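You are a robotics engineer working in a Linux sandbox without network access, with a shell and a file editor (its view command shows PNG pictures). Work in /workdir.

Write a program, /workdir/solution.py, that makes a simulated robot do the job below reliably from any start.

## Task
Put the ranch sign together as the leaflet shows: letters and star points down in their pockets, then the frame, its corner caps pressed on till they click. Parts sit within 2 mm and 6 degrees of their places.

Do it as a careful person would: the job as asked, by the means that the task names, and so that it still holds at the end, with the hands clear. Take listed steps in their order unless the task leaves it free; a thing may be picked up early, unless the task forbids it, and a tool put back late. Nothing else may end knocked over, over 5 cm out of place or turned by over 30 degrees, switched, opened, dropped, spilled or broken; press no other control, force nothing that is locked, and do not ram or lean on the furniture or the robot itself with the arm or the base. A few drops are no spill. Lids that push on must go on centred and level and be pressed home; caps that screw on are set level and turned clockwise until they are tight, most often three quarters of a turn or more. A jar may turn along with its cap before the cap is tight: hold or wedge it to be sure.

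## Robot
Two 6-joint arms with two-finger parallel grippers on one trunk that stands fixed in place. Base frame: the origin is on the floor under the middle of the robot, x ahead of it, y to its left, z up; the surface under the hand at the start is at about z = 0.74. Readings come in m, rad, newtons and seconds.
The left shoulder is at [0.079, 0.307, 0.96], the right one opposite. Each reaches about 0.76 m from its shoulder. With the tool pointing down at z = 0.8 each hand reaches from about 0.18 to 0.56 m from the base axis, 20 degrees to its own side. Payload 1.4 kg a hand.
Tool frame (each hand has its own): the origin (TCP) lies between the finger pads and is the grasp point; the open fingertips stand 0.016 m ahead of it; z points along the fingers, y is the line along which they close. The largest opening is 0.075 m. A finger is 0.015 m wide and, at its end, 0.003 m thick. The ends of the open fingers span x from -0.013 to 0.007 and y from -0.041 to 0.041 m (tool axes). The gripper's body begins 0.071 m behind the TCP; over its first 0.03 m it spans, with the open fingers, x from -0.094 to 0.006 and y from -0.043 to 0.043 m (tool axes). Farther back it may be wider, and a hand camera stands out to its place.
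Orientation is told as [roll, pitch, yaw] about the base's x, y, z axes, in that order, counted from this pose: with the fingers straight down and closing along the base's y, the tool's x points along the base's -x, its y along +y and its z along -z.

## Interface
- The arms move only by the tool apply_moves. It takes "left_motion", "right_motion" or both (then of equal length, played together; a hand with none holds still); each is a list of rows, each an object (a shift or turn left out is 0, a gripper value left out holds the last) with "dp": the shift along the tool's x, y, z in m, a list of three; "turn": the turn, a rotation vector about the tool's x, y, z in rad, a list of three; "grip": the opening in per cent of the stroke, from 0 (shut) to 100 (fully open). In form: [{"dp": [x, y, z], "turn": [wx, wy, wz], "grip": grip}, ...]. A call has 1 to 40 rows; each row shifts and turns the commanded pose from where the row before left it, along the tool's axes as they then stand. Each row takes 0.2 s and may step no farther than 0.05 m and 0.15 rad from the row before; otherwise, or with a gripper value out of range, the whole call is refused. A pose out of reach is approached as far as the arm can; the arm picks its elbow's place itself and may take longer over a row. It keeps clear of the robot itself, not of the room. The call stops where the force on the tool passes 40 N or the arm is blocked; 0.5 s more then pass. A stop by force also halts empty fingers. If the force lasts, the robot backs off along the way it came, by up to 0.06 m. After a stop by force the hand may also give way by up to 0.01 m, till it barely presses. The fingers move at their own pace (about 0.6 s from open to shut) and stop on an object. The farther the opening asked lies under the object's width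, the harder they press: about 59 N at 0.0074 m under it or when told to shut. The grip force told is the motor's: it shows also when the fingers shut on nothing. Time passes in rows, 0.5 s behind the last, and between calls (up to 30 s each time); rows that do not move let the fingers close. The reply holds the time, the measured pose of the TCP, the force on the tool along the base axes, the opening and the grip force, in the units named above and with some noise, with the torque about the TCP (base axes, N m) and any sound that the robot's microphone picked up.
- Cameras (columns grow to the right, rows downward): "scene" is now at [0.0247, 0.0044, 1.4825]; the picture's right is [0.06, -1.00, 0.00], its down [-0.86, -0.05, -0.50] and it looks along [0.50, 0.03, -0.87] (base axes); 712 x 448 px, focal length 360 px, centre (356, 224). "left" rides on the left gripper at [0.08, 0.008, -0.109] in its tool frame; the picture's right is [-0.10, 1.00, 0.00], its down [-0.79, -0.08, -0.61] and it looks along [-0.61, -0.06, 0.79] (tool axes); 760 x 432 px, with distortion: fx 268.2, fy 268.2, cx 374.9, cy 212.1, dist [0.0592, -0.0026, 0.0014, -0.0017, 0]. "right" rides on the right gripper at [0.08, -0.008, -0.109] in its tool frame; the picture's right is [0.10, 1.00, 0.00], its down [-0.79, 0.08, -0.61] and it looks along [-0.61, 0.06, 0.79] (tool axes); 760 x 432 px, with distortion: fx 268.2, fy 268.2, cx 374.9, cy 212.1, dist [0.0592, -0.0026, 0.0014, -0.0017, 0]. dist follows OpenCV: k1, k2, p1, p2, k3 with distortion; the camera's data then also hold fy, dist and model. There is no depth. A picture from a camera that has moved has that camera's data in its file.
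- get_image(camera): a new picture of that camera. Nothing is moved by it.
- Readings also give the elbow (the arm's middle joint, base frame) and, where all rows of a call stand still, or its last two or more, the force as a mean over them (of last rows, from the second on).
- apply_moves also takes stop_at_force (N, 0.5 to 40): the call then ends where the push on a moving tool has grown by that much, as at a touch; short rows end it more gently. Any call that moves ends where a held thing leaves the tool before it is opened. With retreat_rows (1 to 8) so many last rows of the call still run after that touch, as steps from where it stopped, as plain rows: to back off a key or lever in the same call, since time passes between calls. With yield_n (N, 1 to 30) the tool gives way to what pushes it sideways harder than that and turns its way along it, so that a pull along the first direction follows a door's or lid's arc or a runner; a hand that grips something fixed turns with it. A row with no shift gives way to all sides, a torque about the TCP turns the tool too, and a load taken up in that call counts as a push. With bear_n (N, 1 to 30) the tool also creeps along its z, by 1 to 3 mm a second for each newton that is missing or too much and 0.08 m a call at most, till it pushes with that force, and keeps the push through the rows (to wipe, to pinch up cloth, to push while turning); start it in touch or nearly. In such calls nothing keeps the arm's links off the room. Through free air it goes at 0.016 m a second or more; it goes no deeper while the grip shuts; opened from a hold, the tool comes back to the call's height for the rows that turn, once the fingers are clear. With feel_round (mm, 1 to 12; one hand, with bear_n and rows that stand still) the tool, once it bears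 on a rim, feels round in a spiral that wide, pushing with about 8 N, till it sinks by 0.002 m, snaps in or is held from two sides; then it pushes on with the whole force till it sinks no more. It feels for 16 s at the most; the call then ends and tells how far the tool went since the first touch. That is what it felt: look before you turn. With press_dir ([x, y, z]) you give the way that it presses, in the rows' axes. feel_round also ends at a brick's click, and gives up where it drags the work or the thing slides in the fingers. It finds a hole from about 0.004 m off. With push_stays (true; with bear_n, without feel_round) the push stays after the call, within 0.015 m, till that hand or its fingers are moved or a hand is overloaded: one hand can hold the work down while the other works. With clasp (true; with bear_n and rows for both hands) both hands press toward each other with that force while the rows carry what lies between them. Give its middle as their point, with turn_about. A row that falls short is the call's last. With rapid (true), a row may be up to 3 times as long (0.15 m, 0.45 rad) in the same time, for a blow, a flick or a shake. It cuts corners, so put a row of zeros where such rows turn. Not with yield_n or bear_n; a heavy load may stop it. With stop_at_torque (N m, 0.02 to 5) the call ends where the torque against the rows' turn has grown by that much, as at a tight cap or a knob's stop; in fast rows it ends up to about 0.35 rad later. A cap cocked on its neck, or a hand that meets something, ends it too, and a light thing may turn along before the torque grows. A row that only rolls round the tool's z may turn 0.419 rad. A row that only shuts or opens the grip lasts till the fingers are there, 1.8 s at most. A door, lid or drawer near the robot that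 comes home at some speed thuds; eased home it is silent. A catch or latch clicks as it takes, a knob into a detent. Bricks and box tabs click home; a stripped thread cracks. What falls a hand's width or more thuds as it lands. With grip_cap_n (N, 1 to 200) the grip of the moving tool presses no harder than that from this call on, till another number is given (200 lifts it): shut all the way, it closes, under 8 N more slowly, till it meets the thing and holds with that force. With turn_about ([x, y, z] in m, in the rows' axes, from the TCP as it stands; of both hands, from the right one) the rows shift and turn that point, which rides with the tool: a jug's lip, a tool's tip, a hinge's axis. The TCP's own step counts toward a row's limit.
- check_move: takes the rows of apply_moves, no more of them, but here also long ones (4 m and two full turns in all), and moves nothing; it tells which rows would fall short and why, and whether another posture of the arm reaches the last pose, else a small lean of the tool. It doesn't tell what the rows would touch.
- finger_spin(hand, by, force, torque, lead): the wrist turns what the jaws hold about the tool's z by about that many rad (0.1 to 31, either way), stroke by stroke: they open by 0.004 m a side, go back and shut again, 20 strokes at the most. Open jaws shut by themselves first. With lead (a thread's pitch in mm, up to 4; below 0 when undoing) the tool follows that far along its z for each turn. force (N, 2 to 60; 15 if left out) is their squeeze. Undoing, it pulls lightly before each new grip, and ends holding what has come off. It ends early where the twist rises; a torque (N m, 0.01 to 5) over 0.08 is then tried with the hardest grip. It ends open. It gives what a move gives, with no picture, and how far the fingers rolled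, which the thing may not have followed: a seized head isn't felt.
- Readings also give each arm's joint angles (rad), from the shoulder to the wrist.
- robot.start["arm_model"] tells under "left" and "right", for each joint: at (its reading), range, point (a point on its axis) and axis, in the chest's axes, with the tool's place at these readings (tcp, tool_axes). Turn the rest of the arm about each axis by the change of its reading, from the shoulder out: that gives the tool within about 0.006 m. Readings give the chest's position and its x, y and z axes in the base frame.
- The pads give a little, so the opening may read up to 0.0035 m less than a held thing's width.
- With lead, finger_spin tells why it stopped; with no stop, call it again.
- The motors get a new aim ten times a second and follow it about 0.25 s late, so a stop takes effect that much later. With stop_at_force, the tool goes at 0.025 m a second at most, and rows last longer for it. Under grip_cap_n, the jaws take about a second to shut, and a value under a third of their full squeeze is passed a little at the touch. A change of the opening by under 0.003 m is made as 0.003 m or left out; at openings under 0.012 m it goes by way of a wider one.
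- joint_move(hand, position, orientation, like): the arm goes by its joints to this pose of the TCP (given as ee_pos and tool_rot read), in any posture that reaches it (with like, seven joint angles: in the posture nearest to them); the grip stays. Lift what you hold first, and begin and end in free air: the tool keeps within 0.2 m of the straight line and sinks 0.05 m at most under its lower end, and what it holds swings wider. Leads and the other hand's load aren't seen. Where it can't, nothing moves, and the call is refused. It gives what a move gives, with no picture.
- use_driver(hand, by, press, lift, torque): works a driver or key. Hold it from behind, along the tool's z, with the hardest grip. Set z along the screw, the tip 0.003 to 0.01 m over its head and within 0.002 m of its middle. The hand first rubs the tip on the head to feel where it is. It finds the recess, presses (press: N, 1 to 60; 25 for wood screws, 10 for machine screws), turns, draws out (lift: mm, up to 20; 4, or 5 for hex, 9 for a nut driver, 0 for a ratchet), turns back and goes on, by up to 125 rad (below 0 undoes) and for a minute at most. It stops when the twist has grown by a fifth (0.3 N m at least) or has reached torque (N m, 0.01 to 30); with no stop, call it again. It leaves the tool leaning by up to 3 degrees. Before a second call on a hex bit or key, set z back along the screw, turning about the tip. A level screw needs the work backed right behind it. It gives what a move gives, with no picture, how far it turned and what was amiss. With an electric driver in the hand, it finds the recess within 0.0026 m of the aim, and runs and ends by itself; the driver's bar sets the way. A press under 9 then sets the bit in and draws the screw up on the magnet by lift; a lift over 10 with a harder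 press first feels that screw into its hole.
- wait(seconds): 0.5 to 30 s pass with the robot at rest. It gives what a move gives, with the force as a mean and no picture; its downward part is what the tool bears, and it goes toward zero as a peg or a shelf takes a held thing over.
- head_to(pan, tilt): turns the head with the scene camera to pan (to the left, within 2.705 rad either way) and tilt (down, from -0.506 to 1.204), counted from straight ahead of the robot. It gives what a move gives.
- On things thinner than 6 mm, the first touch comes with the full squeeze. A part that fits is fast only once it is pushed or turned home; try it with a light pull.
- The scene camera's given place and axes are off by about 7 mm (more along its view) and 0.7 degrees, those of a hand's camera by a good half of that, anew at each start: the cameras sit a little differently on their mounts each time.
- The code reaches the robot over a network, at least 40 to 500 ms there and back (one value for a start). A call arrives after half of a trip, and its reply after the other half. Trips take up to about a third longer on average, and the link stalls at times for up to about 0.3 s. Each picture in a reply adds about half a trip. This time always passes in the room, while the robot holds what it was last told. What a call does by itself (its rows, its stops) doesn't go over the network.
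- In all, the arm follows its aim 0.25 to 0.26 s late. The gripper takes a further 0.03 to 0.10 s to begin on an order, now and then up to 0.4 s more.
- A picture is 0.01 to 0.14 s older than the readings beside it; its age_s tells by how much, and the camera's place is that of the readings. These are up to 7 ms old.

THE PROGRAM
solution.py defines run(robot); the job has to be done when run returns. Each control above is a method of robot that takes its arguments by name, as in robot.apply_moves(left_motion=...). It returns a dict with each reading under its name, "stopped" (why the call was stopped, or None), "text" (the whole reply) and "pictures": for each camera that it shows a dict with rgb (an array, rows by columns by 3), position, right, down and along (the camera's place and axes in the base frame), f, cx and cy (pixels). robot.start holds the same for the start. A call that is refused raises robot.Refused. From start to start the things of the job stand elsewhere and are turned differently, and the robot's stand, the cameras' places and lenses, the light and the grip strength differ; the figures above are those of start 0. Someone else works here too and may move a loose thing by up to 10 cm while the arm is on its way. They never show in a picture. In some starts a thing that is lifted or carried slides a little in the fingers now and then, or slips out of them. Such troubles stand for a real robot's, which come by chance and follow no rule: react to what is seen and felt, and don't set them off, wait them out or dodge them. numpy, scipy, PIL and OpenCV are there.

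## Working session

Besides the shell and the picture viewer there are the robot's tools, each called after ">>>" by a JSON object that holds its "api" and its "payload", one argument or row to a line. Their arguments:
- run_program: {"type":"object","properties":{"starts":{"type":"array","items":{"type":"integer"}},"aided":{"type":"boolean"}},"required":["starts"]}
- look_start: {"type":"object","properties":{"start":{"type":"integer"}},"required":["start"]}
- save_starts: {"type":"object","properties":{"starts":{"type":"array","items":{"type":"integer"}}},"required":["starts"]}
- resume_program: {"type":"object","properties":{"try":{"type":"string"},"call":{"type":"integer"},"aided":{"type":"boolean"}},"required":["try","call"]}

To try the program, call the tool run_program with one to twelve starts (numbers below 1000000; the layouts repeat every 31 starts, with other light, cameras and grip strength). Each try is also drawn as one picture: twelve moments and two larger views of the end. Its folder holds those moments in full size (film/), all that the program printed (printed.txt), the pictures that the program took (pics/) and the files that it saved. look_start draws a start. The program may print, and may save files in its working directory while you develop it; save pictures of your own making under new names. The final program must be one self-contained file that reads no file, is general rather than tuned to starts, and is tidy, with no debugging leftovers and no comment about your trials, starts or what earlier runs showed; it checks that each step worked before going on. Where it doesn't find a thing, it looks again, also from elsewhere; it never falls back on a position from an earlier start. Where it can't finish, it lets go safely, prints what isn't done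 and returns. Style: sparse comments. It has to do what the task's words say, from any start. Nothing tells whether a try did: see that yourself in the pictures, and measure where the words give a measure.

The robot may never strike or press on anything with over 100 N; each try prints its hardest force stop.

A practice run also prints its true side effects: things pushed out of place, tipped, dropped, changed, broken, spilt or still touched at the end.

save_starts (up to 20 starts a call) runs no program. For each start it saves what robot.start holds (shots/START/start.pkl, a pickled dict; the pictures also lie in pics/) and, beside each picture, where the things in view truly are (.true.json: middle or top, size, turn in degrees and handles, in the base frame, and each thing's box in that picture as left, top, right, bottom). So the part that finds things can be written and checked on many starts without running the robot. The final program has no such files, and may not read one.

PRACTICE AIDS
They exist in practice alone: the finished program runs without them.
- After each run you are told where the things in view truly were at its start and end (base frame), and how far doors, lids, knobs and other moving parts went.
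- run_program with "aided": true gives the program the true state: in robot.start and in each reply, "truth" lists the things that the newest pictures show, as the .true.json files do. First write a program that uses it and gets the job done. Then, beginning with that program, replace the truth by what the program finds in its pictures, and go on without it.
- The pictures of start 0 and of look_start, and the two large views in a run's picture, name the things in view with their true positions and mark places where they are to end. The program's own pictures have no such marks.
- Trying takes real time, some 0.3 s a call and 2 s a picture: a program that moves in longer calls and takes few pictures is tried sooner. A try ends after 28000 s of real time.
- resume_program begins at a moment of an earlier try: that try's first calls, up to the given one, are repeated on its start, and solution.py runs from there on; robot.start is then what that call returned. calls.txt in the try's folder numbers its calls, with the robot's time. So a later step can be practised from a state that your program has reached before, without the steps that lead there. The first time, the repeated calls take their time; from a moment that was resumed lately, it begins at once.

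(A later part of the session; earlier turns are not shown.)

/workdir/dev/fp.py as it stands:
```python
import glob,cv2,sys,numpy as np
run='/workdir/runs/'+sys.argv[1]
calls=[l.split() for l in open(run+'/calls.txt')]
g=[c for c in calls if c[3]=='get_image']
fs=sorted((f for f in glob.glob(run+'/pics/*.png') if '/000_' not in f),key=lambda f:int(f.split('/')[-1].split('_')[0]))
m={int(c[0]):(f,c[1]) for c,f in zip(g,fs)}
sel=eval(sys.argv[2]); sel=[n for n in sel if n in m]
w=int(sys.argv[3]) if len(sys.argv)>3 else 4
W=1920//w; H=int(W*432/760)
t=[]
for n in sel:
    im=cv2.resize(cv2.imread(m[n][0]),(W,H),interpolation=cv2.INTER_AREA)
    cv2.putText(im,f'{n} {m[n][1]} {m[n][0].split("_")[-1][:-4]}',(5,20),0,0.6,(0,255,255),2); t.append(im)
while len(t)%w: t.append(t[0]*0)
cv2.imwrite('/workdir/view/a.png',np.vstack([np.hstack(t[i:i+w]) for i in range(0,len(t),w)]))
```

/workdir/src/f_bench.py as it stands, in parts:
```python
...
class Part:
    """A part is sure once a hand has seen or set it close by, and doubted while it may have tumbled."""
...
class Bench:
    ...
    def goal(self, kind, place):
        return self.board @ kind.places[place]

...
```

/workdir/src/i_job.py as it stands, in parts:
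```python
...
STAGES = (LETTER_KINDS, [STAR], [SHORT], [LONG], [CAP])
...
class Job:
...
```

View /workdir/view/a.png

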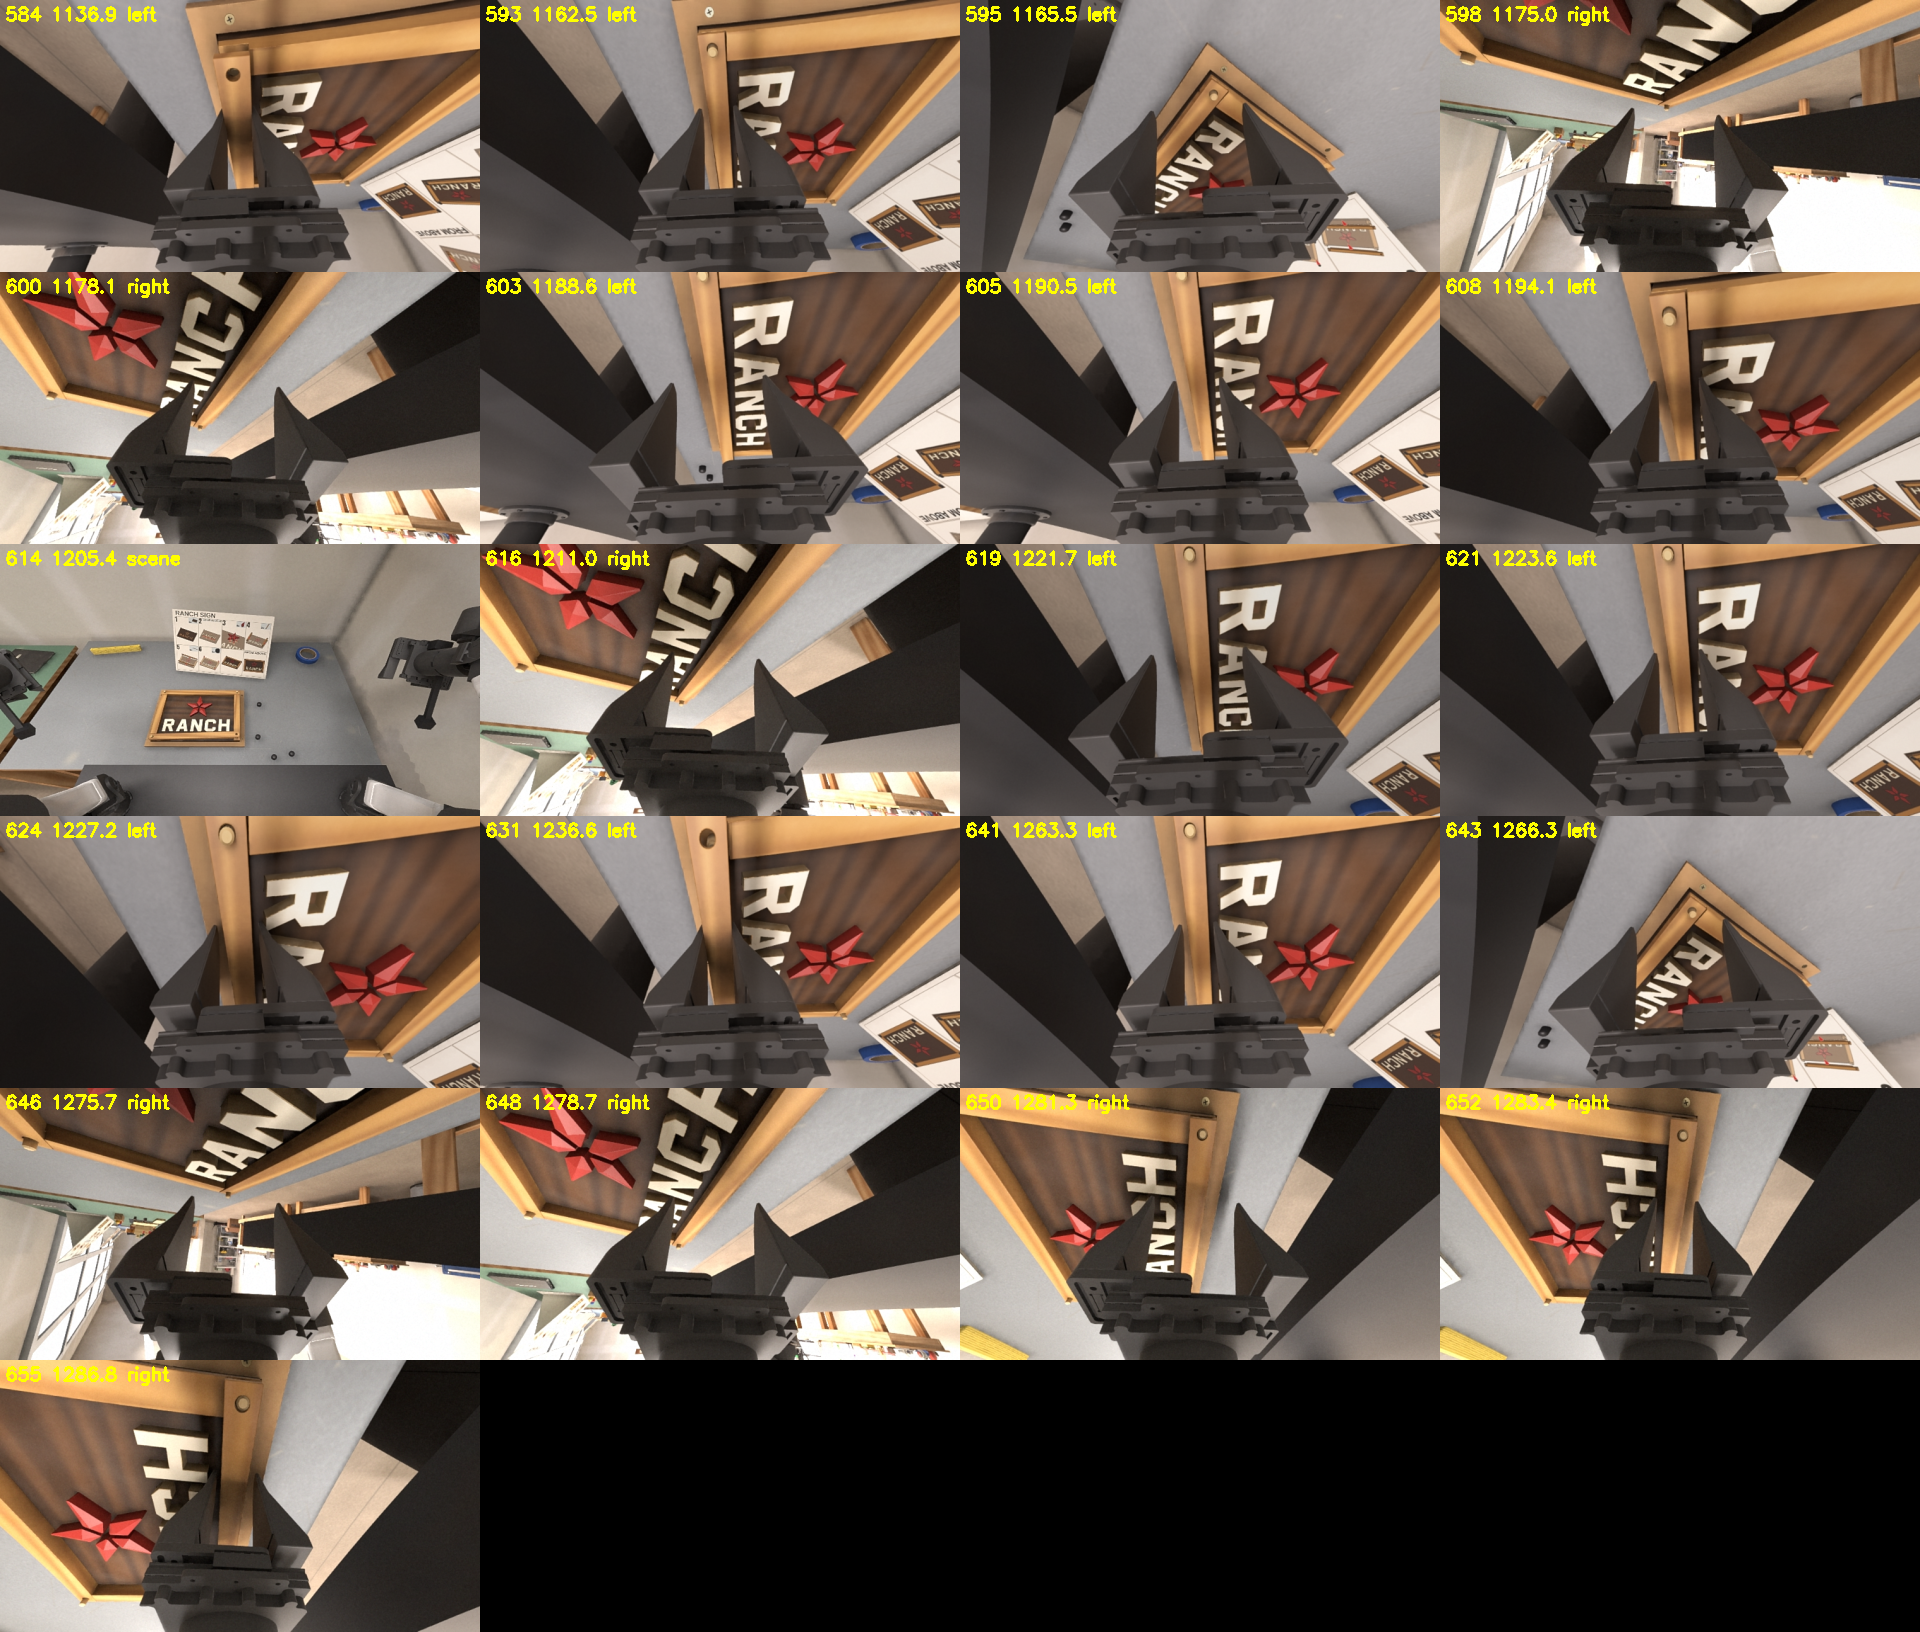

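```bash
cd /workdir; cp solution.py final_051.py; cp -r src src_051; cat dev/devblock.py; cat dev/build.py; cat src/h_plan.py
```

```text
# ================================================================ DEV ONLY
import os, sys, pickle, time, traceback
np.set_printoptions(suppress=True, precision=3, linewidth=200)
_OUT, _LOG, _SIGHTS, _STATE = None, [], [], {}
def note(*a, **k):
    print(*[str(x).replace('  ', ' ').replace('  ', ' ') if isinstance(x, np.ndarray) else x for x in a], **k, file=_OUT, flush=True)
def mmdeg(T): return (to_vec(T) / spread(1, 1, 1, 1, 1, 1)).round(1)
def mishap():
    e = sys.exc_info()[1]
    return (str(e)[:110],) if isinstance(e, Trouble) else (traceback.format_exc(),)
_RESTS = []
def keep_rest(a, n): _RESTS.append((a.side, n, a.goal.copy(), a.play.copy(), a.load.copy(), np.array([np.zeros(6) + t for t in a.trim]), a.body.q.copy(), bool(a.held), len(_LOG)))
def dev_stages(S): return [S[k] for k in _CFG.get('stages', range(5))]
def keep_sight(s):
    b, a = s.bench, s.arm
    _SIGHTS.append(dict(n=len(_LOG), side=a.side, z=a.body.z.copy(), P=a.body.P.copy(), q=a.body.q.copy(), spot=a.body.spot, width=a.width,
                        grasp=a.grasp, taken=a.taken, held=b.parts.index(a.held) if a.held in b.parts else None, board=b.board,
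                        parts=[((KINDS + TUMBLED).index(p.kind), p.T, p.place) for p in b.parts], by=sys._getframe(2).f_code.co_name))
    note('#%d' % len(_LOG), end=' ')
_NAMES = {'wooden %s letter' % k.name.lower(): k for k in LETTER_KINDS}
_NAMES.update({'star point': STAR, 'short frame rail': SHORT, 'long frame rail': LONG, 'corner cap': CAP})
def truth_of(part, goal):
    T = [t for t in _LOG[-1]['reply'].get('truth', []) if _NAMES.get(t['name']) is part.kind.whole]
    if not T: return ''
    t = min(T, key=lambda t: norm(t['centre'] - goal[:3, 3]))
    return 'TRUTH z%.3f tilt %s' % (t['centre'][2], t['tilt']) if norm(t['centre'] - goal[:3, 3]) < .04 else ''
class Logged:
    def __init__(s, robot): s.robot, s.start, s.Refused = robot, robot.start, robot.Refused
    def __getattr__(s, name):
        def f(**k):
            r = getattr(s.robot, name)(**k); c = dict(r)
            if c.get('pictures'): c['pictures'] = {n: {a: b for a, b in p.items() if a != 'rgb'} for n, p in c['pictures'].items()}
            _LOG.append(dict(name=name, args=k, reply=c))
            if r.get('stopped'): note('STOP', r['stopped'][:150])
            if r.get('heard'): note('HEARD', r['heard'], end=' ')
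            return r
        return f
_run = run
def run(robot):
    global _OUT
    _OUT, t0 = open('out.txt', 'w'), time.time()
    _modes()
    try: _run(Logged(robot))
    except Exception: traceback.print_exc(file=_OUT); print('CRASH')
    finally:
        note('\nreal', round(time.time() - t0), 'cpu', round(time.process_time()), 'clock', max(l['reply'].get('clock', 0) for l in _LOG))
        pickle.dump(dict(log=_LOG, sights=_SIGHTS, rests=_RESTS), open('log.pkl', 'wb'))
def _modes():
    if _CFG.get('until'):
        advance = Job.advance
        def limited(job, kinds):
            if job.link.now['clock'] > _CFG['until']: raise KeyError('time is up')
            advance(job, kinds)
        Job.advance = limited
    if _CFG.get('far') or _CFG.get('only'):
        ignored, loose, look = [], Bench.loose, Job.look
        def far_look(job):
            first = job.bench is None
            look(job)
            if first and _CFG.get('only'):
                for p in job.bench.parts:
                    if min(norm(p.T[:2, 3] - xy) for xy in _CFG['only']) > .03: ignored.append(Part(p.kind, p.T))
                    else: p.doubted = True
            elif first:
                ignored.extend(Part(p.kind, p.T) for p in job.bench.parts if p.score < .68 or
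                               min(norm((p.T[:3, 3] - a.body.shoulder)[:2]) for a in job.arms) < .63 or Planner(job.bench, job.arms, p, job.sour).best())
        Job.look = far_look
        Bench.loose = lambda b, kinds=KINDS: [p for p in loose(b, kinds) if kinds is KINDS or not any(alike(p, q) for q in ignored)]
        Bench.lacking = lambda b, kinds: [p.kind for p in b.loose(kinds)]
    if _CFG.get('drop'):
        fit_in, left = Job.fit_in, list(_CFG['drop'])
        def dropping(job, move):
            arm, part = move.arm, move.part
            todo = [d for d in left if d[0] == part.kind.name[:3]]
            if not todo: return fit_in(job, move)
            left.remove(todo[0])
            _, how, height = todo[0]
            if how == 'place':
                T = shift(z=height) @ move.end @ to_pose([0.004, 0.01, 0, 0.2, 0.3, 0.2])
            else:
                planner = Planner(job.bench, job.arms, part, job.sour)
                A = shift(z=height) @ pose(rx(how * DEG) if part.kind in RAILS else ry(how * DEG))
                T = planner.refuge(np.where([hold == (arm, move.grasp) for hold in planner.holds], 0, np.inf), A)
                if not T: note('NO DROP SPOT'); return fit_in(job, move)
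                T = T[1]
            job.hover(arm, T)
            arm.grip(0.06)
            arm.go(shift(*(0.03 * T[:3, 2] + (0, 0, 0.02))) @ arm.at)
            arm.held = None
            raise Trouble('DROPPED ON PURPOSE')
        Job.fit_in = dropping
    if _CFG.get('roll'):
        rolls, fake = [_CFG['roll']], {k: tumbled_rails(k, half, top)[1] for k, half, top in ((SHORT, 114, True), (LONG, 160, False))}
        advance0, thought = Job.advance, Job.lies_as_thought
        def advance(job, kinds):
            parts = job.bench.loose(kinds)
            if rolls[0] and all(p.kind in RAILS and not p.doubted for p in parts):
                rolls[0] -= 1
                for part in parts:
                    kind, T = part.kind, part.T
                    part.kind, part.T = fake[kind], T @ pose(rz(-np.pi / 2)); TUMBLED.append(part.kind)
                    GRASPS[part.kind] = GRASPS[[k for k in TUMBLED if k.whole is kind][1]]
                    move = Planner(job.bench, job.arms, part, job.sour).best()
                    if move:
                        job.carry(move); note('ROLLED'); part.kind = [k for k in TUMBLED if k.whole is kind][1]; TUMBLED.pop(); return
                    part.kind, part.T = kind, T; TUMBLED.pop()
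            job.setbacks.clear(); advance0(job, kinds)
        Job.advance = advance
        Job.lies_as_thought = lambda job, move: move.part.kind in fake.values() or thought(job, move)
import glob,sys,re
src=''.join(open(f).read() for f in sorted(glob.glob('/workdir/src/*.py')))
if sys.argv[1]=='final':
    src=''.join(l for l in src.splitlines(True) if not l.rstrip().endswith('#DEV')).replace('dev_stages(STAGES)','STAGES').replace('except Trouble as trouble:  #','except Trouble:  #')
else:
    src="import os\nos.environ['OMP_NUM_THREADS']=os.environ['OPENBLAS_NUM_THREADS']='1'\n"+src+open('/workdir/dev/devblock.py').read()+'_CFG = dict(%s)\n'%(sys.argv[2] if len(sys.argv)>2 else '')
open('/workdir/solution.py','w').write(src); compile(src,'solution.py','exec'); print(len(src.splitlines()),'lines')


# ---------------------------------------------------------------- grasps

PAD = np.array([(6.3, 15.5), (-4.5, 15.5), (-17.5, 1.6), (-52, -41), (6.3, -41)])
LEANS = (-30, -15, 0, 10, 20, 28, 35, 41, 46)
RISE, WITHDRAWAL = 0.045, 0.036


def hand_points():
    """Points on the hand (tool axes), and the way each goes as the jaws open."""
    points = []
    for z in (15.5, 12, 8, 4, 0, -6, -16, -30, -45, -60):
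        back = np.interp(-z, -PAD[1:4, 1], PAD[1:4, 0])
        thick = np.interp(-z, (-15.5, 12, 54), (2.8, 7.4, 25))
        points += [(x, way * thick, z, way) for x in np.linspace(back, 6.3, 6 if z > -10 else 4) for way in (-1, 1)]
        points += [(x, 0, z, way) for x in (back, 6.3) for way in (-1, 1)]
    points += [(x, y, z, 0) for x in (-94, -45, 6) for y in (-50, 0, 50) for z in (-68, -120)]
    points += [(x, y, z, 0) for x in (66, 98) for y in (-24, 0, 24) for z in (-102, -130)]
    points += [(35, y, -125, 0) for y in (-15, 15)] + [(x, y, -185, 0) for x, y in circle(48, -44, 0, 6)]
    points = np.array(points, float)
    return points[:, :3] * MM, np.outer(points[:, 3], (0, 0.5, 0))


HAND_POINTS, HAND_OPENS = hand_points()
BULK = np.array([(x, way * y, z) for x, y, z in ((98, 24, -125), (6, 50, -125), (-94, 50, -125), (-44, 0, -230))
                 for way in (-1, 1)]) * MM


class Grasp:
    """A way to hold a part: the tool's pose in the part's frame, from figures in mm and degrees."""

    def __init__(self, x, y, heading, width, cost, tip, top, lean):
        self.lean, self.width, self.cost = lean * DEG, width * MM, cost + (lean / (45 if lean > 0 else 30)) ** 2
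        ahead, _, up = apply(tool((0, 0, 0), 0, self.lean), np.insert(PAD, 1, 0, 1)).T
        low = up.min()
        cut = [ahead[k - 1] + (ahead[k] - ahead[k - 1]) * (h - up[k - 1]) / (up[k] - up[k - 1])
               for h in [low + 0.55 * (top - tip)] for k in range(len(up)) if (up[k] > h) != (up[k - 1] > h)]
        self.pinch = np.array([x, y, (tip + top) / 2]) * MM
        self.T = flat(x * MM, y * MM, tip * MM, heading * DEG) @ tool((-np.mean(cut) * MM, 0, -low * MM), 0, self.lean)

    def squeezed(self, seen):
        """The part's pose in the tool's frame once the pads have centred it and turned it square."""
        ideal = inv(self.T)
        point, turn = apply(seen, self.pinch), to_vec(seen @ self.T)[4]
        point[1] = apply(ideal, self.pinch)[1]
        return pose(ry(turn) @ ideal[:3, :3], point) @ shift(*-self.pinch)


def grasp_table(pinches, tip, top, turns=(0, 180)):
    return [Grasp(x, y, heading + turn, width, cost, tip - 2.5 * (lean > 38), top, lean)
            for x, y, heading, width, cost in pinches for turn in turns for lean in LEANS]


UPRIGHTS = [(0, 0, 90, 40, 0), (14.5, 0, 0, 52, 0.6), (-14.5, 0, 0, 52, 0.6)]
GRASPS = {kind: grasp_table(pinches, 7.5, 18) for kind, pinches in zip(LETTER_KINDS, (
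    [(-1, 10, 90, 38, 0.2), (-14.5, 0, 0, 52, 0.6)],
    [(-s * 1.9, -19.8, 90 + s * 15.1, 40.5, 0.3) for s in (-1, 1)],
    UPRIGHTS, [(0, 13, 90, 40, 0.4), (0, -13, 90, 40, 0.4), (0, 0, 0, 52, 0)], UPRIGHTS))}
GRASPS[STAR] = grasp_table([(-s * 1.35, -4, 90 + s * 17.4, 20.8, 0) for s in (-1, 1)], 8, 17.5)
GRASPS[SHORT] = grasp_table([(-65, 0, 0, 22, 0), (-40, 0, 0, 22, 0.5)], 5.5, 16, [0])
GRASPS[LONG] = grasp_table([(-110, 0, 0, 22, 0), (-85, 0, 0, 22, 0.5)], 5.5, 16, [0])
GRASPS[CAP] = grasp_table([(0, 0, 0, 19.8, 0)], 5.5, 12, [0])
GRASPS.update({lie: grasp_table([(0, y, heading, np.ptp(lie.outline[:, 0]) / MM, 0) for y, heading in lie.pinches],
                                7, 17, [0]) for lie in TUMBLED})


def rolled(lie):
    """A tumbled part's pose when it is held past its balance, with its edge or the finger under it just down."""
    R, finger = ry(-(82 if lie is ON_DOME else 62) * DEG), (lie.outline[:, 0].min() - 0.004, 0, 0.007)
    lowest = np.vstack([lie.shape.V] + [finger] * (lie is not ON_DOME)) @ R[2]
    return pose(R, (0.012, 0, -lowest.min()))


class Entry:
    """A way into a pocket: tilted, one corner first, which then slides against its walls (mm and degrees).

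    The part rises from that corner steeply in the direction across, and gently in the direction along.
    """

    def __init__(self, corner, across, along, steep=10, off=3.5):
        self.point, self.across, self.along = (np.array([*v, 0.0]) for v in (np.array(corner) * MM, across, along))
        slope = (steep * self.across + 4 * self.along) * DEG
        self.tilt, self.off = np.array([slope[1], -slope[0], 0]), off * MM
        self.hover, self.cost = self.pose(1, 1, 14, 1), 0
        self.stations = np.array([self.pose(1, 1, -1, 1), np.eye(4)])

    def pose(self, across, along, height, tilt, yaw=0.0):
        """The part's pose in its place's frame; height is the corner's, above the board's face."""
        spot = self.point + self.off * (across * self.across + along * self.along) + (0, 0, (POCKET + height) * MM)
        return to_pose(np.r_[spot, tilt * self.tilt + (0, 0, yaw * DEG)]) @ shift(*-self.point)


class Threading:
    """A way onto a pin, for the hole whose mouth is at this point of the part (mm and degrees).

    The part comes down pitched, so that the pin's edge dips into the hole and stops it as it slides on.
    """

    def __init__(self, x, z, top, pitch, bank=0):
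        self.point, self.top, self.pitch, self.bank = np.array([x, 0, z]) * MM, top * MM, pitch * DEG, bank * DEG
        self.depth, self.way = top - z if abs(bank) <= 5 else 5, np.sign(pitch)
        self.hover, self.cost = self.pose(-3.5, 0, 10, 1), abs(bank) / 4 + (abs(bank) > 5)
        self.stations = np.array([self.pose(0, 0, 0, 1), self.pose(0, 0, -self.depth, 0)])

    def pose(self, x, y, height, tilt, yaw=0.0):
        """The part's pose in its place's frame; height is the mouth's, above the pin's top."""
        spot = (self.point[0] + self.way * x * MM, y * MM, self.top + height * MM)
        return pose(rz(yaw) @ ry(-tilt * self.pitch) @ rx(self.bank), spot) @ shift(*-self.point)


def corner_entries(x, y, signs=((-1, -1), (-1, 1), (1, -1), (1, 1))):
    return [Entry((a * x, b * y), (-a, 0), (0, -b)) for a, b in signs]


BANKS = (0, 3, -3, 5, -5, 9, -9, 13, -13, 17, -17)
ENTRIES = dict(zip(LETTER_KINDS, (
    corner_entries(20, 26, [(-1, -1), (-1, 1)]) + corner_entries(18, 19, [(1, 1)]),
    [Entry((a * x, -26 * b), (-0.966 * a, -0.26), (-0.26 * a * b, 0.966 * b))
     for a in (-1, 1) for x, b in ((21, 1), (7, -1))],
    corner_entries(20, 26, [(-1, -1), (1, 1)]), corner_entries(20, 18), corner_entries(20, 26))))
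ENTRIES[STAR] = [Entry((0, -23.25), (0, 1), (0, 0), 12, 7)]
ENTRIES[SHORT] = [Threading(-103, 0, PIN_TOP, 8, bank) for bank in BANKS]
ENTRIES[LONG] = [Threading(-149, 8, PIN_TOP, 8, bank) for bank in BANKS]
ENTRIES[CAP] = [Threading(0, 0, PIN_TOP - 16, pitch) for pitch in (13, -13)]


# ---------------------------------------------------------------- routes

def room(blocks, T, opening):
    """The hand's clearance at each of these tool poses; what isn't a fingertip is held to a wider berth."""
    X = (HAND_POINTS + HAND_OPENS * np.reshape(opening, (-1, 1, 1))) @ T[:, :3, :3].transpose(0, 2, 1)
    X = X + T[:, None, :3, 3]
    gap, low, high = X[..., 2] - TABLE_Z + 0.002, X.min(1) - 0.02, X.max(1) + 0.02
    for block in blocks:
        near = ((low < (*block.corners.max(0), block.top)) & (high > (*block.corners.min(0), 0))).all(1)
        gap[near] = np.minimum(gap[near], block.gap(X[near]))
    return (gap - 0.004 * (HAND_POINTS[:, 2] < -0.02)).min(1)


def crowding(gap):
    return np.where(gap < -0.001, np.inf, 2 * np.maximum(1 - gap / 0.004, 0) ** 2)


def strain(arm, T, spare=0.007):
    """What it costs the arm to work at these tool poses; infinite where it can't."""
    behind = (T[..., 0, :3] @ BULK.T).min(-1) + T[..., 0, 3]
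    cost = np.maximum((0.21 - behind) / 0.018, 0) ** 2
    for lift in (0, 0.03):
        q, slack = arm.body.rough(shift(z=lift) @ T)
        margin = np.minimum(q - JOINT_LOW, JOINT_HIGH - q).min(-1)
        stretch = np.maximum(1 - slack / 0.04, 0) ** 2 + 5 * np.maximum(1 - slack / 0.02, 0) ** 2
        cramp = np.maximum(1 - margin / 0.25, 0) ** 2
        cost = cost + np.where((slack < spare) | (margin < 0.05), np.inf, stretch + cramp)
    return 0.75 * cost


def rim_of(kind):
    P = hull(kind.outline)
    return np.vstack([np.linspace(a, b, 2 + int(norm(b - a) / 0.012)) for a, b in zip(P, np.roll(P, 1, 0))])


class Move:
    """One carry of a part: to its place, by one of the entries, or (with no place) to a spot on the way."""

    def __init__(self, part, arm, grasp, start, skew, end, place=None, entries=()):
        self.part, self.arm, self.grasp, self.start, self.skew = part, arm, grasp, start, skew
        self.end, self.place, self.entries, self.hold = end, place, entries, skew @ grasp.T


class Planner:
    """Weighs all ways to bring a part to a place, directly or set down between for another grasp."""

    RELAY, YAWS = 1.5, 18

    def __init__(self, bench, arms, part, sour):
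        self.bench, self.part, self.kind, self.blocks = bench, part, part.kind, bench.blocks(part)
        self.holds = [(arm, grasp) for arm in arms for grasp in GRASPS[part.kind]]
        self.arms, self.tools = arms, np.array([grasp.T for _, grasp in self.holds])
        self.widths = np.array([grasp.width for _, grasp in self.holds])
        self.own = np.array([grasp.cost + sour[arm, grasp] for arm, grasp in self.holds])
        self.starts = list(product(twins(part.kind, part.T), self.skews()))
        poses = np.array([T @ skew for T, skew in self.starts])
        self.taking = np.minimum(self.costs(poses, 0.008), self.costs(poses, 0.004) + 3)
        self.taking += [8 * (tilt_of(skew) > 0) + 20 * tilt_of(skew) for _, skew in self.starts]
        if part.kind not in TUMBLED:
            self.ends = [(place, T) for place in bench.open_places(part.kind)
                         for T in twins(part.kind, bench.goal(part.kind, place))]
            self.entering = self.entry_costs()
            self.placing = self.entering.min((1, 2))

    def skews(self):
        """A far rail may be taken with the hand rolled about it; on a pin it follows the pads only a little."""
        angles = (0,) if self.kind not in RAILS else (0, 4, -4) if self.bench.pinned(self.part) else BANKS
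        return [shift(z=0.011) @ pose(rx(angle * DEG)) @ shift(z=-0.011) for angle in angles]

    def costs(self, poses, spare=None):
        """The cost of each hold with the part at each pose; with spare, also of the room round the open hand."""
        T = poses.reshape(-1, 4, 4) @ self.tools[:, None]
        cost = np.vstack([strain(arm, half) for arm, half in zip(self.arms, np.split(T, len(self.arms)))])
        if spare is not None:
            h, k = np.nonzero(np.isfinite(cost))
            cost[h, k] += crowding(room(self.blocks, T[h, k], self.widths[h] + spare))
        return cost.reshape(-1, *poses.shape[:-2])

    def entry_costs(self):
        entries, placed = ENTRIES[self.kind], self.bench.placed(self.kind)
        poses = np.array([[T @ entry.stations for entry in entries] for _, T in self.ends])
        cost = np.maximum(self.costs(poses[:, :, 0], 0), self.costs(poses[:, :, 1], 0.003))
        cost += np.array([entry.cost for entry in entries])
        cost += np.array([(grasp.lean / (32 * DEG)) ** 2 for _, grasp in self.holds])[:, None, None]
        if self.kind is STAR and placed:
            alone = [all((place + k) % 5 not in placed for k in (-1, 1)) for place, _ in self.ends]
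            cost += 2.0 * np.array(alone)[:, None]
        return cost

    def spots(self):
        """Poses on bare table or board, and how unhandy each is."""
        B, cell = self.bench.board, 0.002
        free = np.zeros((500, 700), np.uint8)

        def cells(X):
            return np.round(outline_at(X, inv(B)) / cell + (350, 250)).astype(np.int32)

        def paint(corners, value):
            cv2.fillConvexPoly(free, cells(corners), value)

        for outline, value in ((TABLE, 1), (box(0.179, 0.133), 0), (box(0.160, 0.114), 1)):
            paint(outline_at(outline, B), value)
        for kind in LETTER_KINDS + [STAR]:
            for T in kind.places:
                paint(hull(outline_at(kind.outline, B @ T)), 0)
        for block in self.blocks[2:]:
            paint(block.corners, 0)
        paint(box(0.21, 1), 0)
        free = cv2.distanceTransform(free, cv2.DIST_L2, 3) * cell
        grid = np.mgrid[-380:381:40, -180:141:40].reshape(2, -1).T * MM
        middles = [xy for xy in outline_at(grid, B) if free[tuple(cells(xy)[::-1])] > 0.025]
        turns = np.array([pose(rz(yaw_of(B) + 2 * np.pi * k / self.YAWS)) for k in range(self.YAWS)])
        poses = np.array([shift(*xy, self.bench.floor(xy)) @ turns for xy in middles])
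        at = cells(rim_of(self.kind) @ poses[..., :2, :2].swapaxes(-1, -2) + poses[..., None, :2, 3])
        gap = free[at[..., 1].clip(0, 499), at[..., 0].clip(0, 699)].min(-1)
        away = np.linalg.norm(poses[..., :2, 3] - B[:2, 3], axis=-1)
        murky = (self.kind.whole is CAP) & (poses[..., 2, 3] > TABLE_Z)
        return poses, np.where(gap < 0.012, np.inf, 2 * np.maximum(1 - gap / 0.028, 0) ** 2 + 2 * away + 3 * murky)

    def refuge(self, first, attitude=np.eye(4)):
        """The best hold, given a first cost for each, and the pose to let the part go in with it; or None."""
        poses, unhandy = self.spots()
        far = np.min([np.linalg.norm(poses[..., :2, 3] - arm.body.shoulder[:2], axis=-1) for arm in self.arms], 0)
        poses = poses @ attitude
        clear = poses.copy()
        clear[..., :2, 3] += WITHDRAWAL * poses[..., :2, 2]
        cost = np.maximum(self.costs(poses), self.costs(clear)) + first[:, None, None]
        cost += unhandy + 30 * np.maximum(np.abs(far - 0.38) - 0.06, 0)
        order = np.argsort(cost, None)[:np.isfinite(cost).sum()]
        for k in range(0, min(len(order), 6000), 300):
            h, spot, yaw = np.unravel_index(order[k:k + 300], cost.shape)
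            gaps = [room(self.blocks, T[spot, yaw] @ self.tools[h], self.widths[h] + 0.008) for T in (poses, clear)]
            total = cost[h, spot, yaw] + crowding(np.minimum(*gaps))
            if np.isfinite(total.min()):
                return h[total.argmin()], poses[spot, yaw][total.argmin()]

    def relay(self):
        """The cheapest start of a route by way of one or two spots: (cost, hold, spot's pose)."""
        poses, unhandy = self.spots()
        cost = self.costs(poses) + unhandy / 2
        checked = np.zeros(cost.shape, bool)
        copies = round(2 * np.pi / self.kind.period) if self.kind.period else self.YAWS
        first = self.own + self.taking.min(1) + self.RELAY

        def onward(rest):
            best = (cost + (self.own + rest)[:, None, None]).min(0)
            return np.tile(best.reshape(len(poses), copies, -1).min(1), copies)

        for _ in range(30):
            twice = (cost + onward(self.placing)).min((1, 2)) + 2 * self.RELAY
            total = cost + onward(np.minimum(self.placing, twice)) + first[:, None, None]
            h, spot, yaw = np.unravel_index(total.argmin(), total.shape)
            if checked[h, spot, yaw] or not np.isfinite(total[h, spot, yaw]):
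                break
            hs, yaws = np.nonzero(np.isfinite(cost[:, spot]))
            gaps = room(self.blocks, poses[spot, yaws] @ self.tools[hs], self.widths[hs] + 0.008)
            cost[hs, spot, yaws] += crowding(gaps)
            checked[:, spot] = True
        return total[h, spot, yaw] if checked[h, spot, yaw] else np.inf, h, poses[spot, yaw]

    def move(self, hold, *end):
        return Move(self.part, *self.holds[hold], *self.starts[self.taking[hold].argmin()], *end)

    def best(self):
        self.total = 0  #DEV
        if self.kind in TUMBLED:
            way = self.refuge(self.own + self.taking.min(1), rolled(self.kind))
            return way and self.move(*way)
        if not np.isfinite(self.taking.min() + self.placing.min()):
            return None
        direct = self.own + self.taking.min(1) + self.placing
        h = direct.argmin()
        self.total = direct[h]  #DEV
        if direct[h] > (self.own + self.taking.min(1)).min() + (self.own + self.placing).min() + self.RELAY + 0.3:
            cost, hold, spot = self.relay()
            if cost < direct[h]:
                self.total = cost  #DEV
                return self.move(hold, spot)
        if not np.isfinite(direct[h]):
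            return None
        k = self.entering[h].min(1).argmin()
        costs = self.entering[h, k]
        entries = [ENTRIES[self.kind][e] for e in np.argsort(costs) if costs[e] < costs.min() + 0.6]
        place, end = self.ends[k]
        return self.move(h, end, place, entries)


def hidden(blocks, arm, T, point):
    """Whether something tall stands between the hand's camera and a point."""
    X = np.linspace((T @ arm.body.lens)[:3, 3], point, 16)
    return any(block.gap(X).min() < 0.004 for block in blocks if block.top > CEILING)


class Drag:
    """A stroke that draws a part along, with the back of a shut fingertip laid over its far edge.

    A flat finger meets a ridge first; the part then rocks till that edge bears.
    """

    WEDGE = 9.4 * DEG

    def __init__(self, part, arm, heading, length, lean, side, beyond):
        self.part, self.arm, self.out, self.stroke = part, arm, rz(heading)[:, 0], shift(*-length * rz(heading)[:, 0])
        kind, slope = part.kind, np.tan(np.pi / 2 - lean - self.WEDGE)
        ridges = np.linspace(*kind.shape.V[kind.shape.edges[:, :2].T], 17).reshape(-1, 3)
        ahead, aside, up = ((ridges - kind.hub) @ part.T[:3, :3].T @ rz(heading)).T
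        k = np.argmax(up + slope * ahead - 0.08 * np.abs(aside))
        edge = np.argmax(up + max(slope, 0.7) * ahead - 0.08 * np.abs(aside) - (np.abs(aside - aside[k]) > 0.004))
        tip = max(ahead[edge] - ahead[k] + beyond, 0.0035) * (self.out - (0, 0, slope))
        self.touch, self.point = ridges[k], np.array([-1.4, 2.8 * side, 15.5]) * MM
        self.hand = tool(tip, heading + side * np.pi / 2, 0, -side * lean) @ shift(*-self.point)
        bearing = ridges[edge] - np.outer((0.4, 0.5, 0.6, 0.75), up[edge] * self.out @ part.T[:3, :3])
        tips = (Block(kind.outline, 0).beside(bearing) > 0).sum()
        self.cost = (lean / (35 * DEG)) ** 2 + (aside[k] / 0.008) ** 2 + 2 * tips + 600 * (0.006 - beyond)

    @property
    def start(self):
        return shift(*apply(self.part.T, self.touch)) @ self.hand


def best_drag(bench, arms, part):
    """The stroke that best brings a part within reach and into the open, or None."""
    blocks, ways, middle = bench.blocks(part), [], part.T[:3, 3]
    rim, table = np.insert(rim_of(part.kind), 2, 0.002, 1), Block(outline_at(TABLE, bench.board), 0)
    for heading, length in product(np.arange(0, 360, 10) * DEG, (0.05, 0.028)):
        path = np.array([shift(*-s * rz(heading)[:, 0]) for s in np.linspace(0, length, 5)])
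        X = np.array([apply(T @ part.T, rim) for T in path])
        gaps = np.min([block.gap(X).min(1) for block in blocks if block.top > middle[2]], 0)
        if gaps.min() < min(gaps[0], 0.002) - MM or table.beside(X[-1]).max() > -0.01:
            continue
        if len({bench.floor(apply(T, middle)) for T in path}) > 1:
            continue
        for arm in arms:
            way = (middle - arm.body.shoulder)[:2]
            if way @ rz(heading)[:2, 0] < norm(way) - max(2 * (0.78 - norm(way)), 0.1):
                continue
            far = norm((apply(path[-1], middle) - arm.body.shoulder)[:2])
            cost = 3 * max(1 - gaps[-1] / 0.025, 0) ** 2 + 100 * max(far - 0.5, 0) + 20 * (0.05 - length)
            for lean, side, beyond in product((30, 40, 47, 52, 56, 60, 63, 66), (-1, 1), (6, 3.5, -15)):
                drag = Drag(part, arm, heading, length, lean * DEG, side, beyond * MM)
                effort = strain(arm, path @ drag.start, 0.001).max()
                if np.isfinite(effort):
                    ways.append((cost + effort + drag.cost + crowding(room(blocks, path @ drag.start, 0).min())
                                 + 2 * hidden(blocks, arm, drag.start, middle), drag))
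    cost, drag = min(ways, key=lambda way: way[0], default=(np.inf, None))
    return drag if np.isfinite(cost) else None


def best_press(bench, arms, part):
    """An arm and a way to set its shut fingertips on a rail's higher end, or None."""
    x, blocks, ways = np.sign(part.T[2, 0]) * (part.kind.radius / MM - 40), bench.blocks(part), []
    for arm, heading, lean in product(arms, range(0, 360, 30), (0, 10, 20, 30, 40)):
        press = Grasp(x, 0, heading, 0, 0, 16, 17, lean)
        T = part.T @ press.T
        ways.append((press.cost + strain(arm, T) + crowding(room(blocks, T[None], 0)[0]), arm, press))
    cost, *way = min(ways, key=lambda way: way[0])
    return way if np.isfinite(cost) else None


def viewpoint(bench, arms, busy, point, used=()):
    """An arm and a tool pose from which its camera looks aslant at a point, not from the sides used before."""
    ways, blocks = [], bench.blocks()
    for arm, turn, lean, back in product(arms, (0, 0.8, -0.8), (0, 20, 35, 45, 55), (0.075, 0.125)):
        way = point - arm.body.shoulder
        T = tool(point, np.arctan2(way[1], way[0]) + turn, lean * DEG) @ shift(0.02, 0, -back)
        cost = strain(arm, T) + crowding(room(blocks, T[None], STROKE)[0] - 0.01) + 4 * hidden(blocks, arm, T, point)
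        cost += abs(turn) + abs(lean - 20) / 30 + 25 * back + 3 * (arm is not busy)
        ways.append((cost + 4 * any(norm(to_vec(inv(T) @ U)[3:]) < 0.6 for U in used), arm, T))
    cost, arm, T = min(ways, key=lambda way: way[0])
    if not np.isfinite(cost):
        raise Trouble("no hand gets a view of the part")
    return arm, T
```

```bash
cd /workdir/dev; cat >> devblock.py <<'E'
    if _CFG.get('assume'):
        look0 = Job.look
        def assuming(job):
            first = job.bench is None
            look0(job)
            if first:
                b, done = job.bench, [k for kinds in STAGES[:_CFG['stages'][0]] for k in kinds]
                b.parts = []
                for k in done:
                    for n in range(len(k.places)):
                        p = Part(k, b.goal(k, n)); p.place, p.sure = n, True; b.parts.append(p)
                look0(job)
                for p in b.parts: p.doubted = False
        Job.look = assuming
E
python build.py dev "stages=[3],assume=1,until=1100"
```

```text
2393 lines
```

>>> {"api": "resume_program", "payload": {
  "try": "051_start239",
  "call": 348,
  "aided": true
}}

```text
start 239: the program ran to its end; ended at 769 s after 62 calls; force stops 0; side effects: none; picture: runs/052_start239/film.png
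truly, at the start (base frame, m): wooden r letter middle [0.295, -0.266, 0.749], turned -54.0 degrees; wooden a letter middle [0.495, -0.088, 0.749], turned -10.0 degrees; wooden n letter middle [0.453, -0.192, 0.749], turned 73.0 degrees; wooden c letter middle [0.362, -0.163, 0.749], turned -59.0 degrees; wooden h letter middle [0.379, -0.27, 0.749], turned 3.0 degrees; star point middle [0.222, -0.062, 0.751], turned -79.0 degrees; star point middle [0.2, 0.047, 0.751], turned -54.0 degrees; star point middle [0.519, -0.284, 0.751], turned -94.0 degrees; star point middle [0.55, 0.002, 0.751], turned 148.0 degrees; star point middle [0.523, -0.196, 0.751], turned -4.0 degrees; short frame rail middle [0.458, 0.41, 0.748], turned 14.0 degrees; long frame rail middle [0.44, 0.491, 0.748], turned 0.0 degrees; short frame rail middle [0.335, 0.621, 0.748], turned 2.0 degrees; long frame rail middle [0.349, 0.548, 0.748], turned 5.0 degrees; corner cap middle [0.225, -0.193, 0.748], turned -87.0 degrees; corner cap middle [0.291, -0.078, 0.748], turned 166.0 degrees
truly, at the end (base frame, m): wooden r letter middle [0.332, 0.251, 0.762], turned -90.0 degrees; wooden a letter middle [0.332, 0.2, 0.762], turned -90.0 degrees; wooden n letter middle [0.332, 0.149, 0.762], turned 90.0 degrees; wooden c letter middle [0.331, 0.098, 0.762], turned -90.0 degrees; wooden h letter middle [0.332, 0.047, 0.762], turned -91.0 degrees; star point middle [0.425, 0.122, 0.764], turned -162.0 degrees; star point middle [0.425, 0.177, 0.764], turned -18.0 degrees; star point middle [0.392, 0.167, 0.764], turned 54.0 degrees; star point middle [0.445, 0.15, 0.764], turned -90.0 degrees; star point middle [0.392, 0.132, 0.764], turned 125.0 degrees; short frame rail middle [0.386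, 0.0, 0.766], turned 0.0 degrees; long frame rail middle [0.489, 0.15, 0.766], turned -90.0 degrees; short frame rail middle [0.386, 0.299, 0.766], turned 0.0 degrees; long frame rail middle [0.283, 0.149, 0.766], turned -90.0 degrees; corner cap middle [0.225, -0.193, 0.748], turned -87.0 degrees; corner cap middle [0.291, -0.078, 0.748], turned 166.0 degrees
```

```bash
cd /workdir; cat runs/052_start239/out.txt; python dev/fp.py 051_start239 '[372,375,383,392,402,405,411,420,444,450,460,479,486,495,514,520,529]' 3
```

```text
look [0.372 0.164] 16 2 True [('star point', 0.6, False), ('star point', 0.59, False), ('star point', 0.58, False), ('short rail', 0.57, False), ('short rail', 0.46, False)]
look [0.372 0.164] 18 2 True [('cap', 0.89, True), ('cap', 0.87, True), ('cap', 0.85, True), ('long rail', 0.84, True), ('cap', 0.84, True), ('long rail', 0.81, True)]
651 long rail left lean 0 to 0 #8 b0.74/1490 d18.8 #10 b0.63/1422 d1.1 #12 b0.67/979 d1.4 #14 b0.60/1070 d2.5 calibrated left 4
#16 b0.93/766 d1.0 p0.98/311 [ 1.3 3.4 -0. ] over [-0.7 -1.7 0.1] #19 p0.88/249 [-0. 0.1 -0. ] miss [-1.2 -0.4 -0.7] w-0.1 w-0.5 
  try 0 #24 b0.68/1147 d2.8 h0.67|0.67 [-1. -0.3 -0.3 -0.1 0.3 -0.1] (-6.8 -1.6 0.2) (-3.1 -0.7 0.0) S(2.5 0.1 -5.6) (1.2 0.2 -12.1) (1.0 0.8 -9.3) (-0.7 2.5 -13.0) end [-0.8 2.8 1.9 0.1 0.6 0.1] HOME
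#34 b0.54/1012 d4.3 s0.90/267 rise 0.1   LEFT True TRUTH z0.766 tilt 0
708 long rail left lean -15 to 1 #36 b0.81/570 d1.8 p1.00/291 [-2. 2.7 0.4] over [ 1.4 -0.1 0.4] #39 p0.93/263 [0. 0.1 0. ] miss [ 0.3 -0.1 0.7] w-0.1 w-0.5 
  try 0 #44 b0.68/1020 d0.6 h0.44|0.48 [-1.1 -0.5 -1. 0.1 2.1 -0.1] (-5.1 -0.4 -0.2) S(2.7 0.2 -2.5) (1.6 -0.4 -9.2) (0.9 -0.3 -9.8) (0.5 0.7 -14.6) end [0.4 1.2 0.2 0.2 0.7 0.2] HOME
#53 b0.68/1331 d0.7 s0.88/240 rise -2.0   LEFT True TRUTH z0.766 tilt 0
#55 b0.67/1014 d1.4 s0.87/314 rise 1.3 inspected long rail 1 1
#57 b0.57/853 d1.8 s0.91/787 rise -3.2 inspected long rail 1 1
#59 b0.73/1090 d1.2 s0.53/536 rise -0.3 inspected long rail 1 1
#61 b0.49/451 d3.4 s0.55/509 rise -1.1 inspected long rail 1 1

real 248 cpu 12 clock 768.9
```

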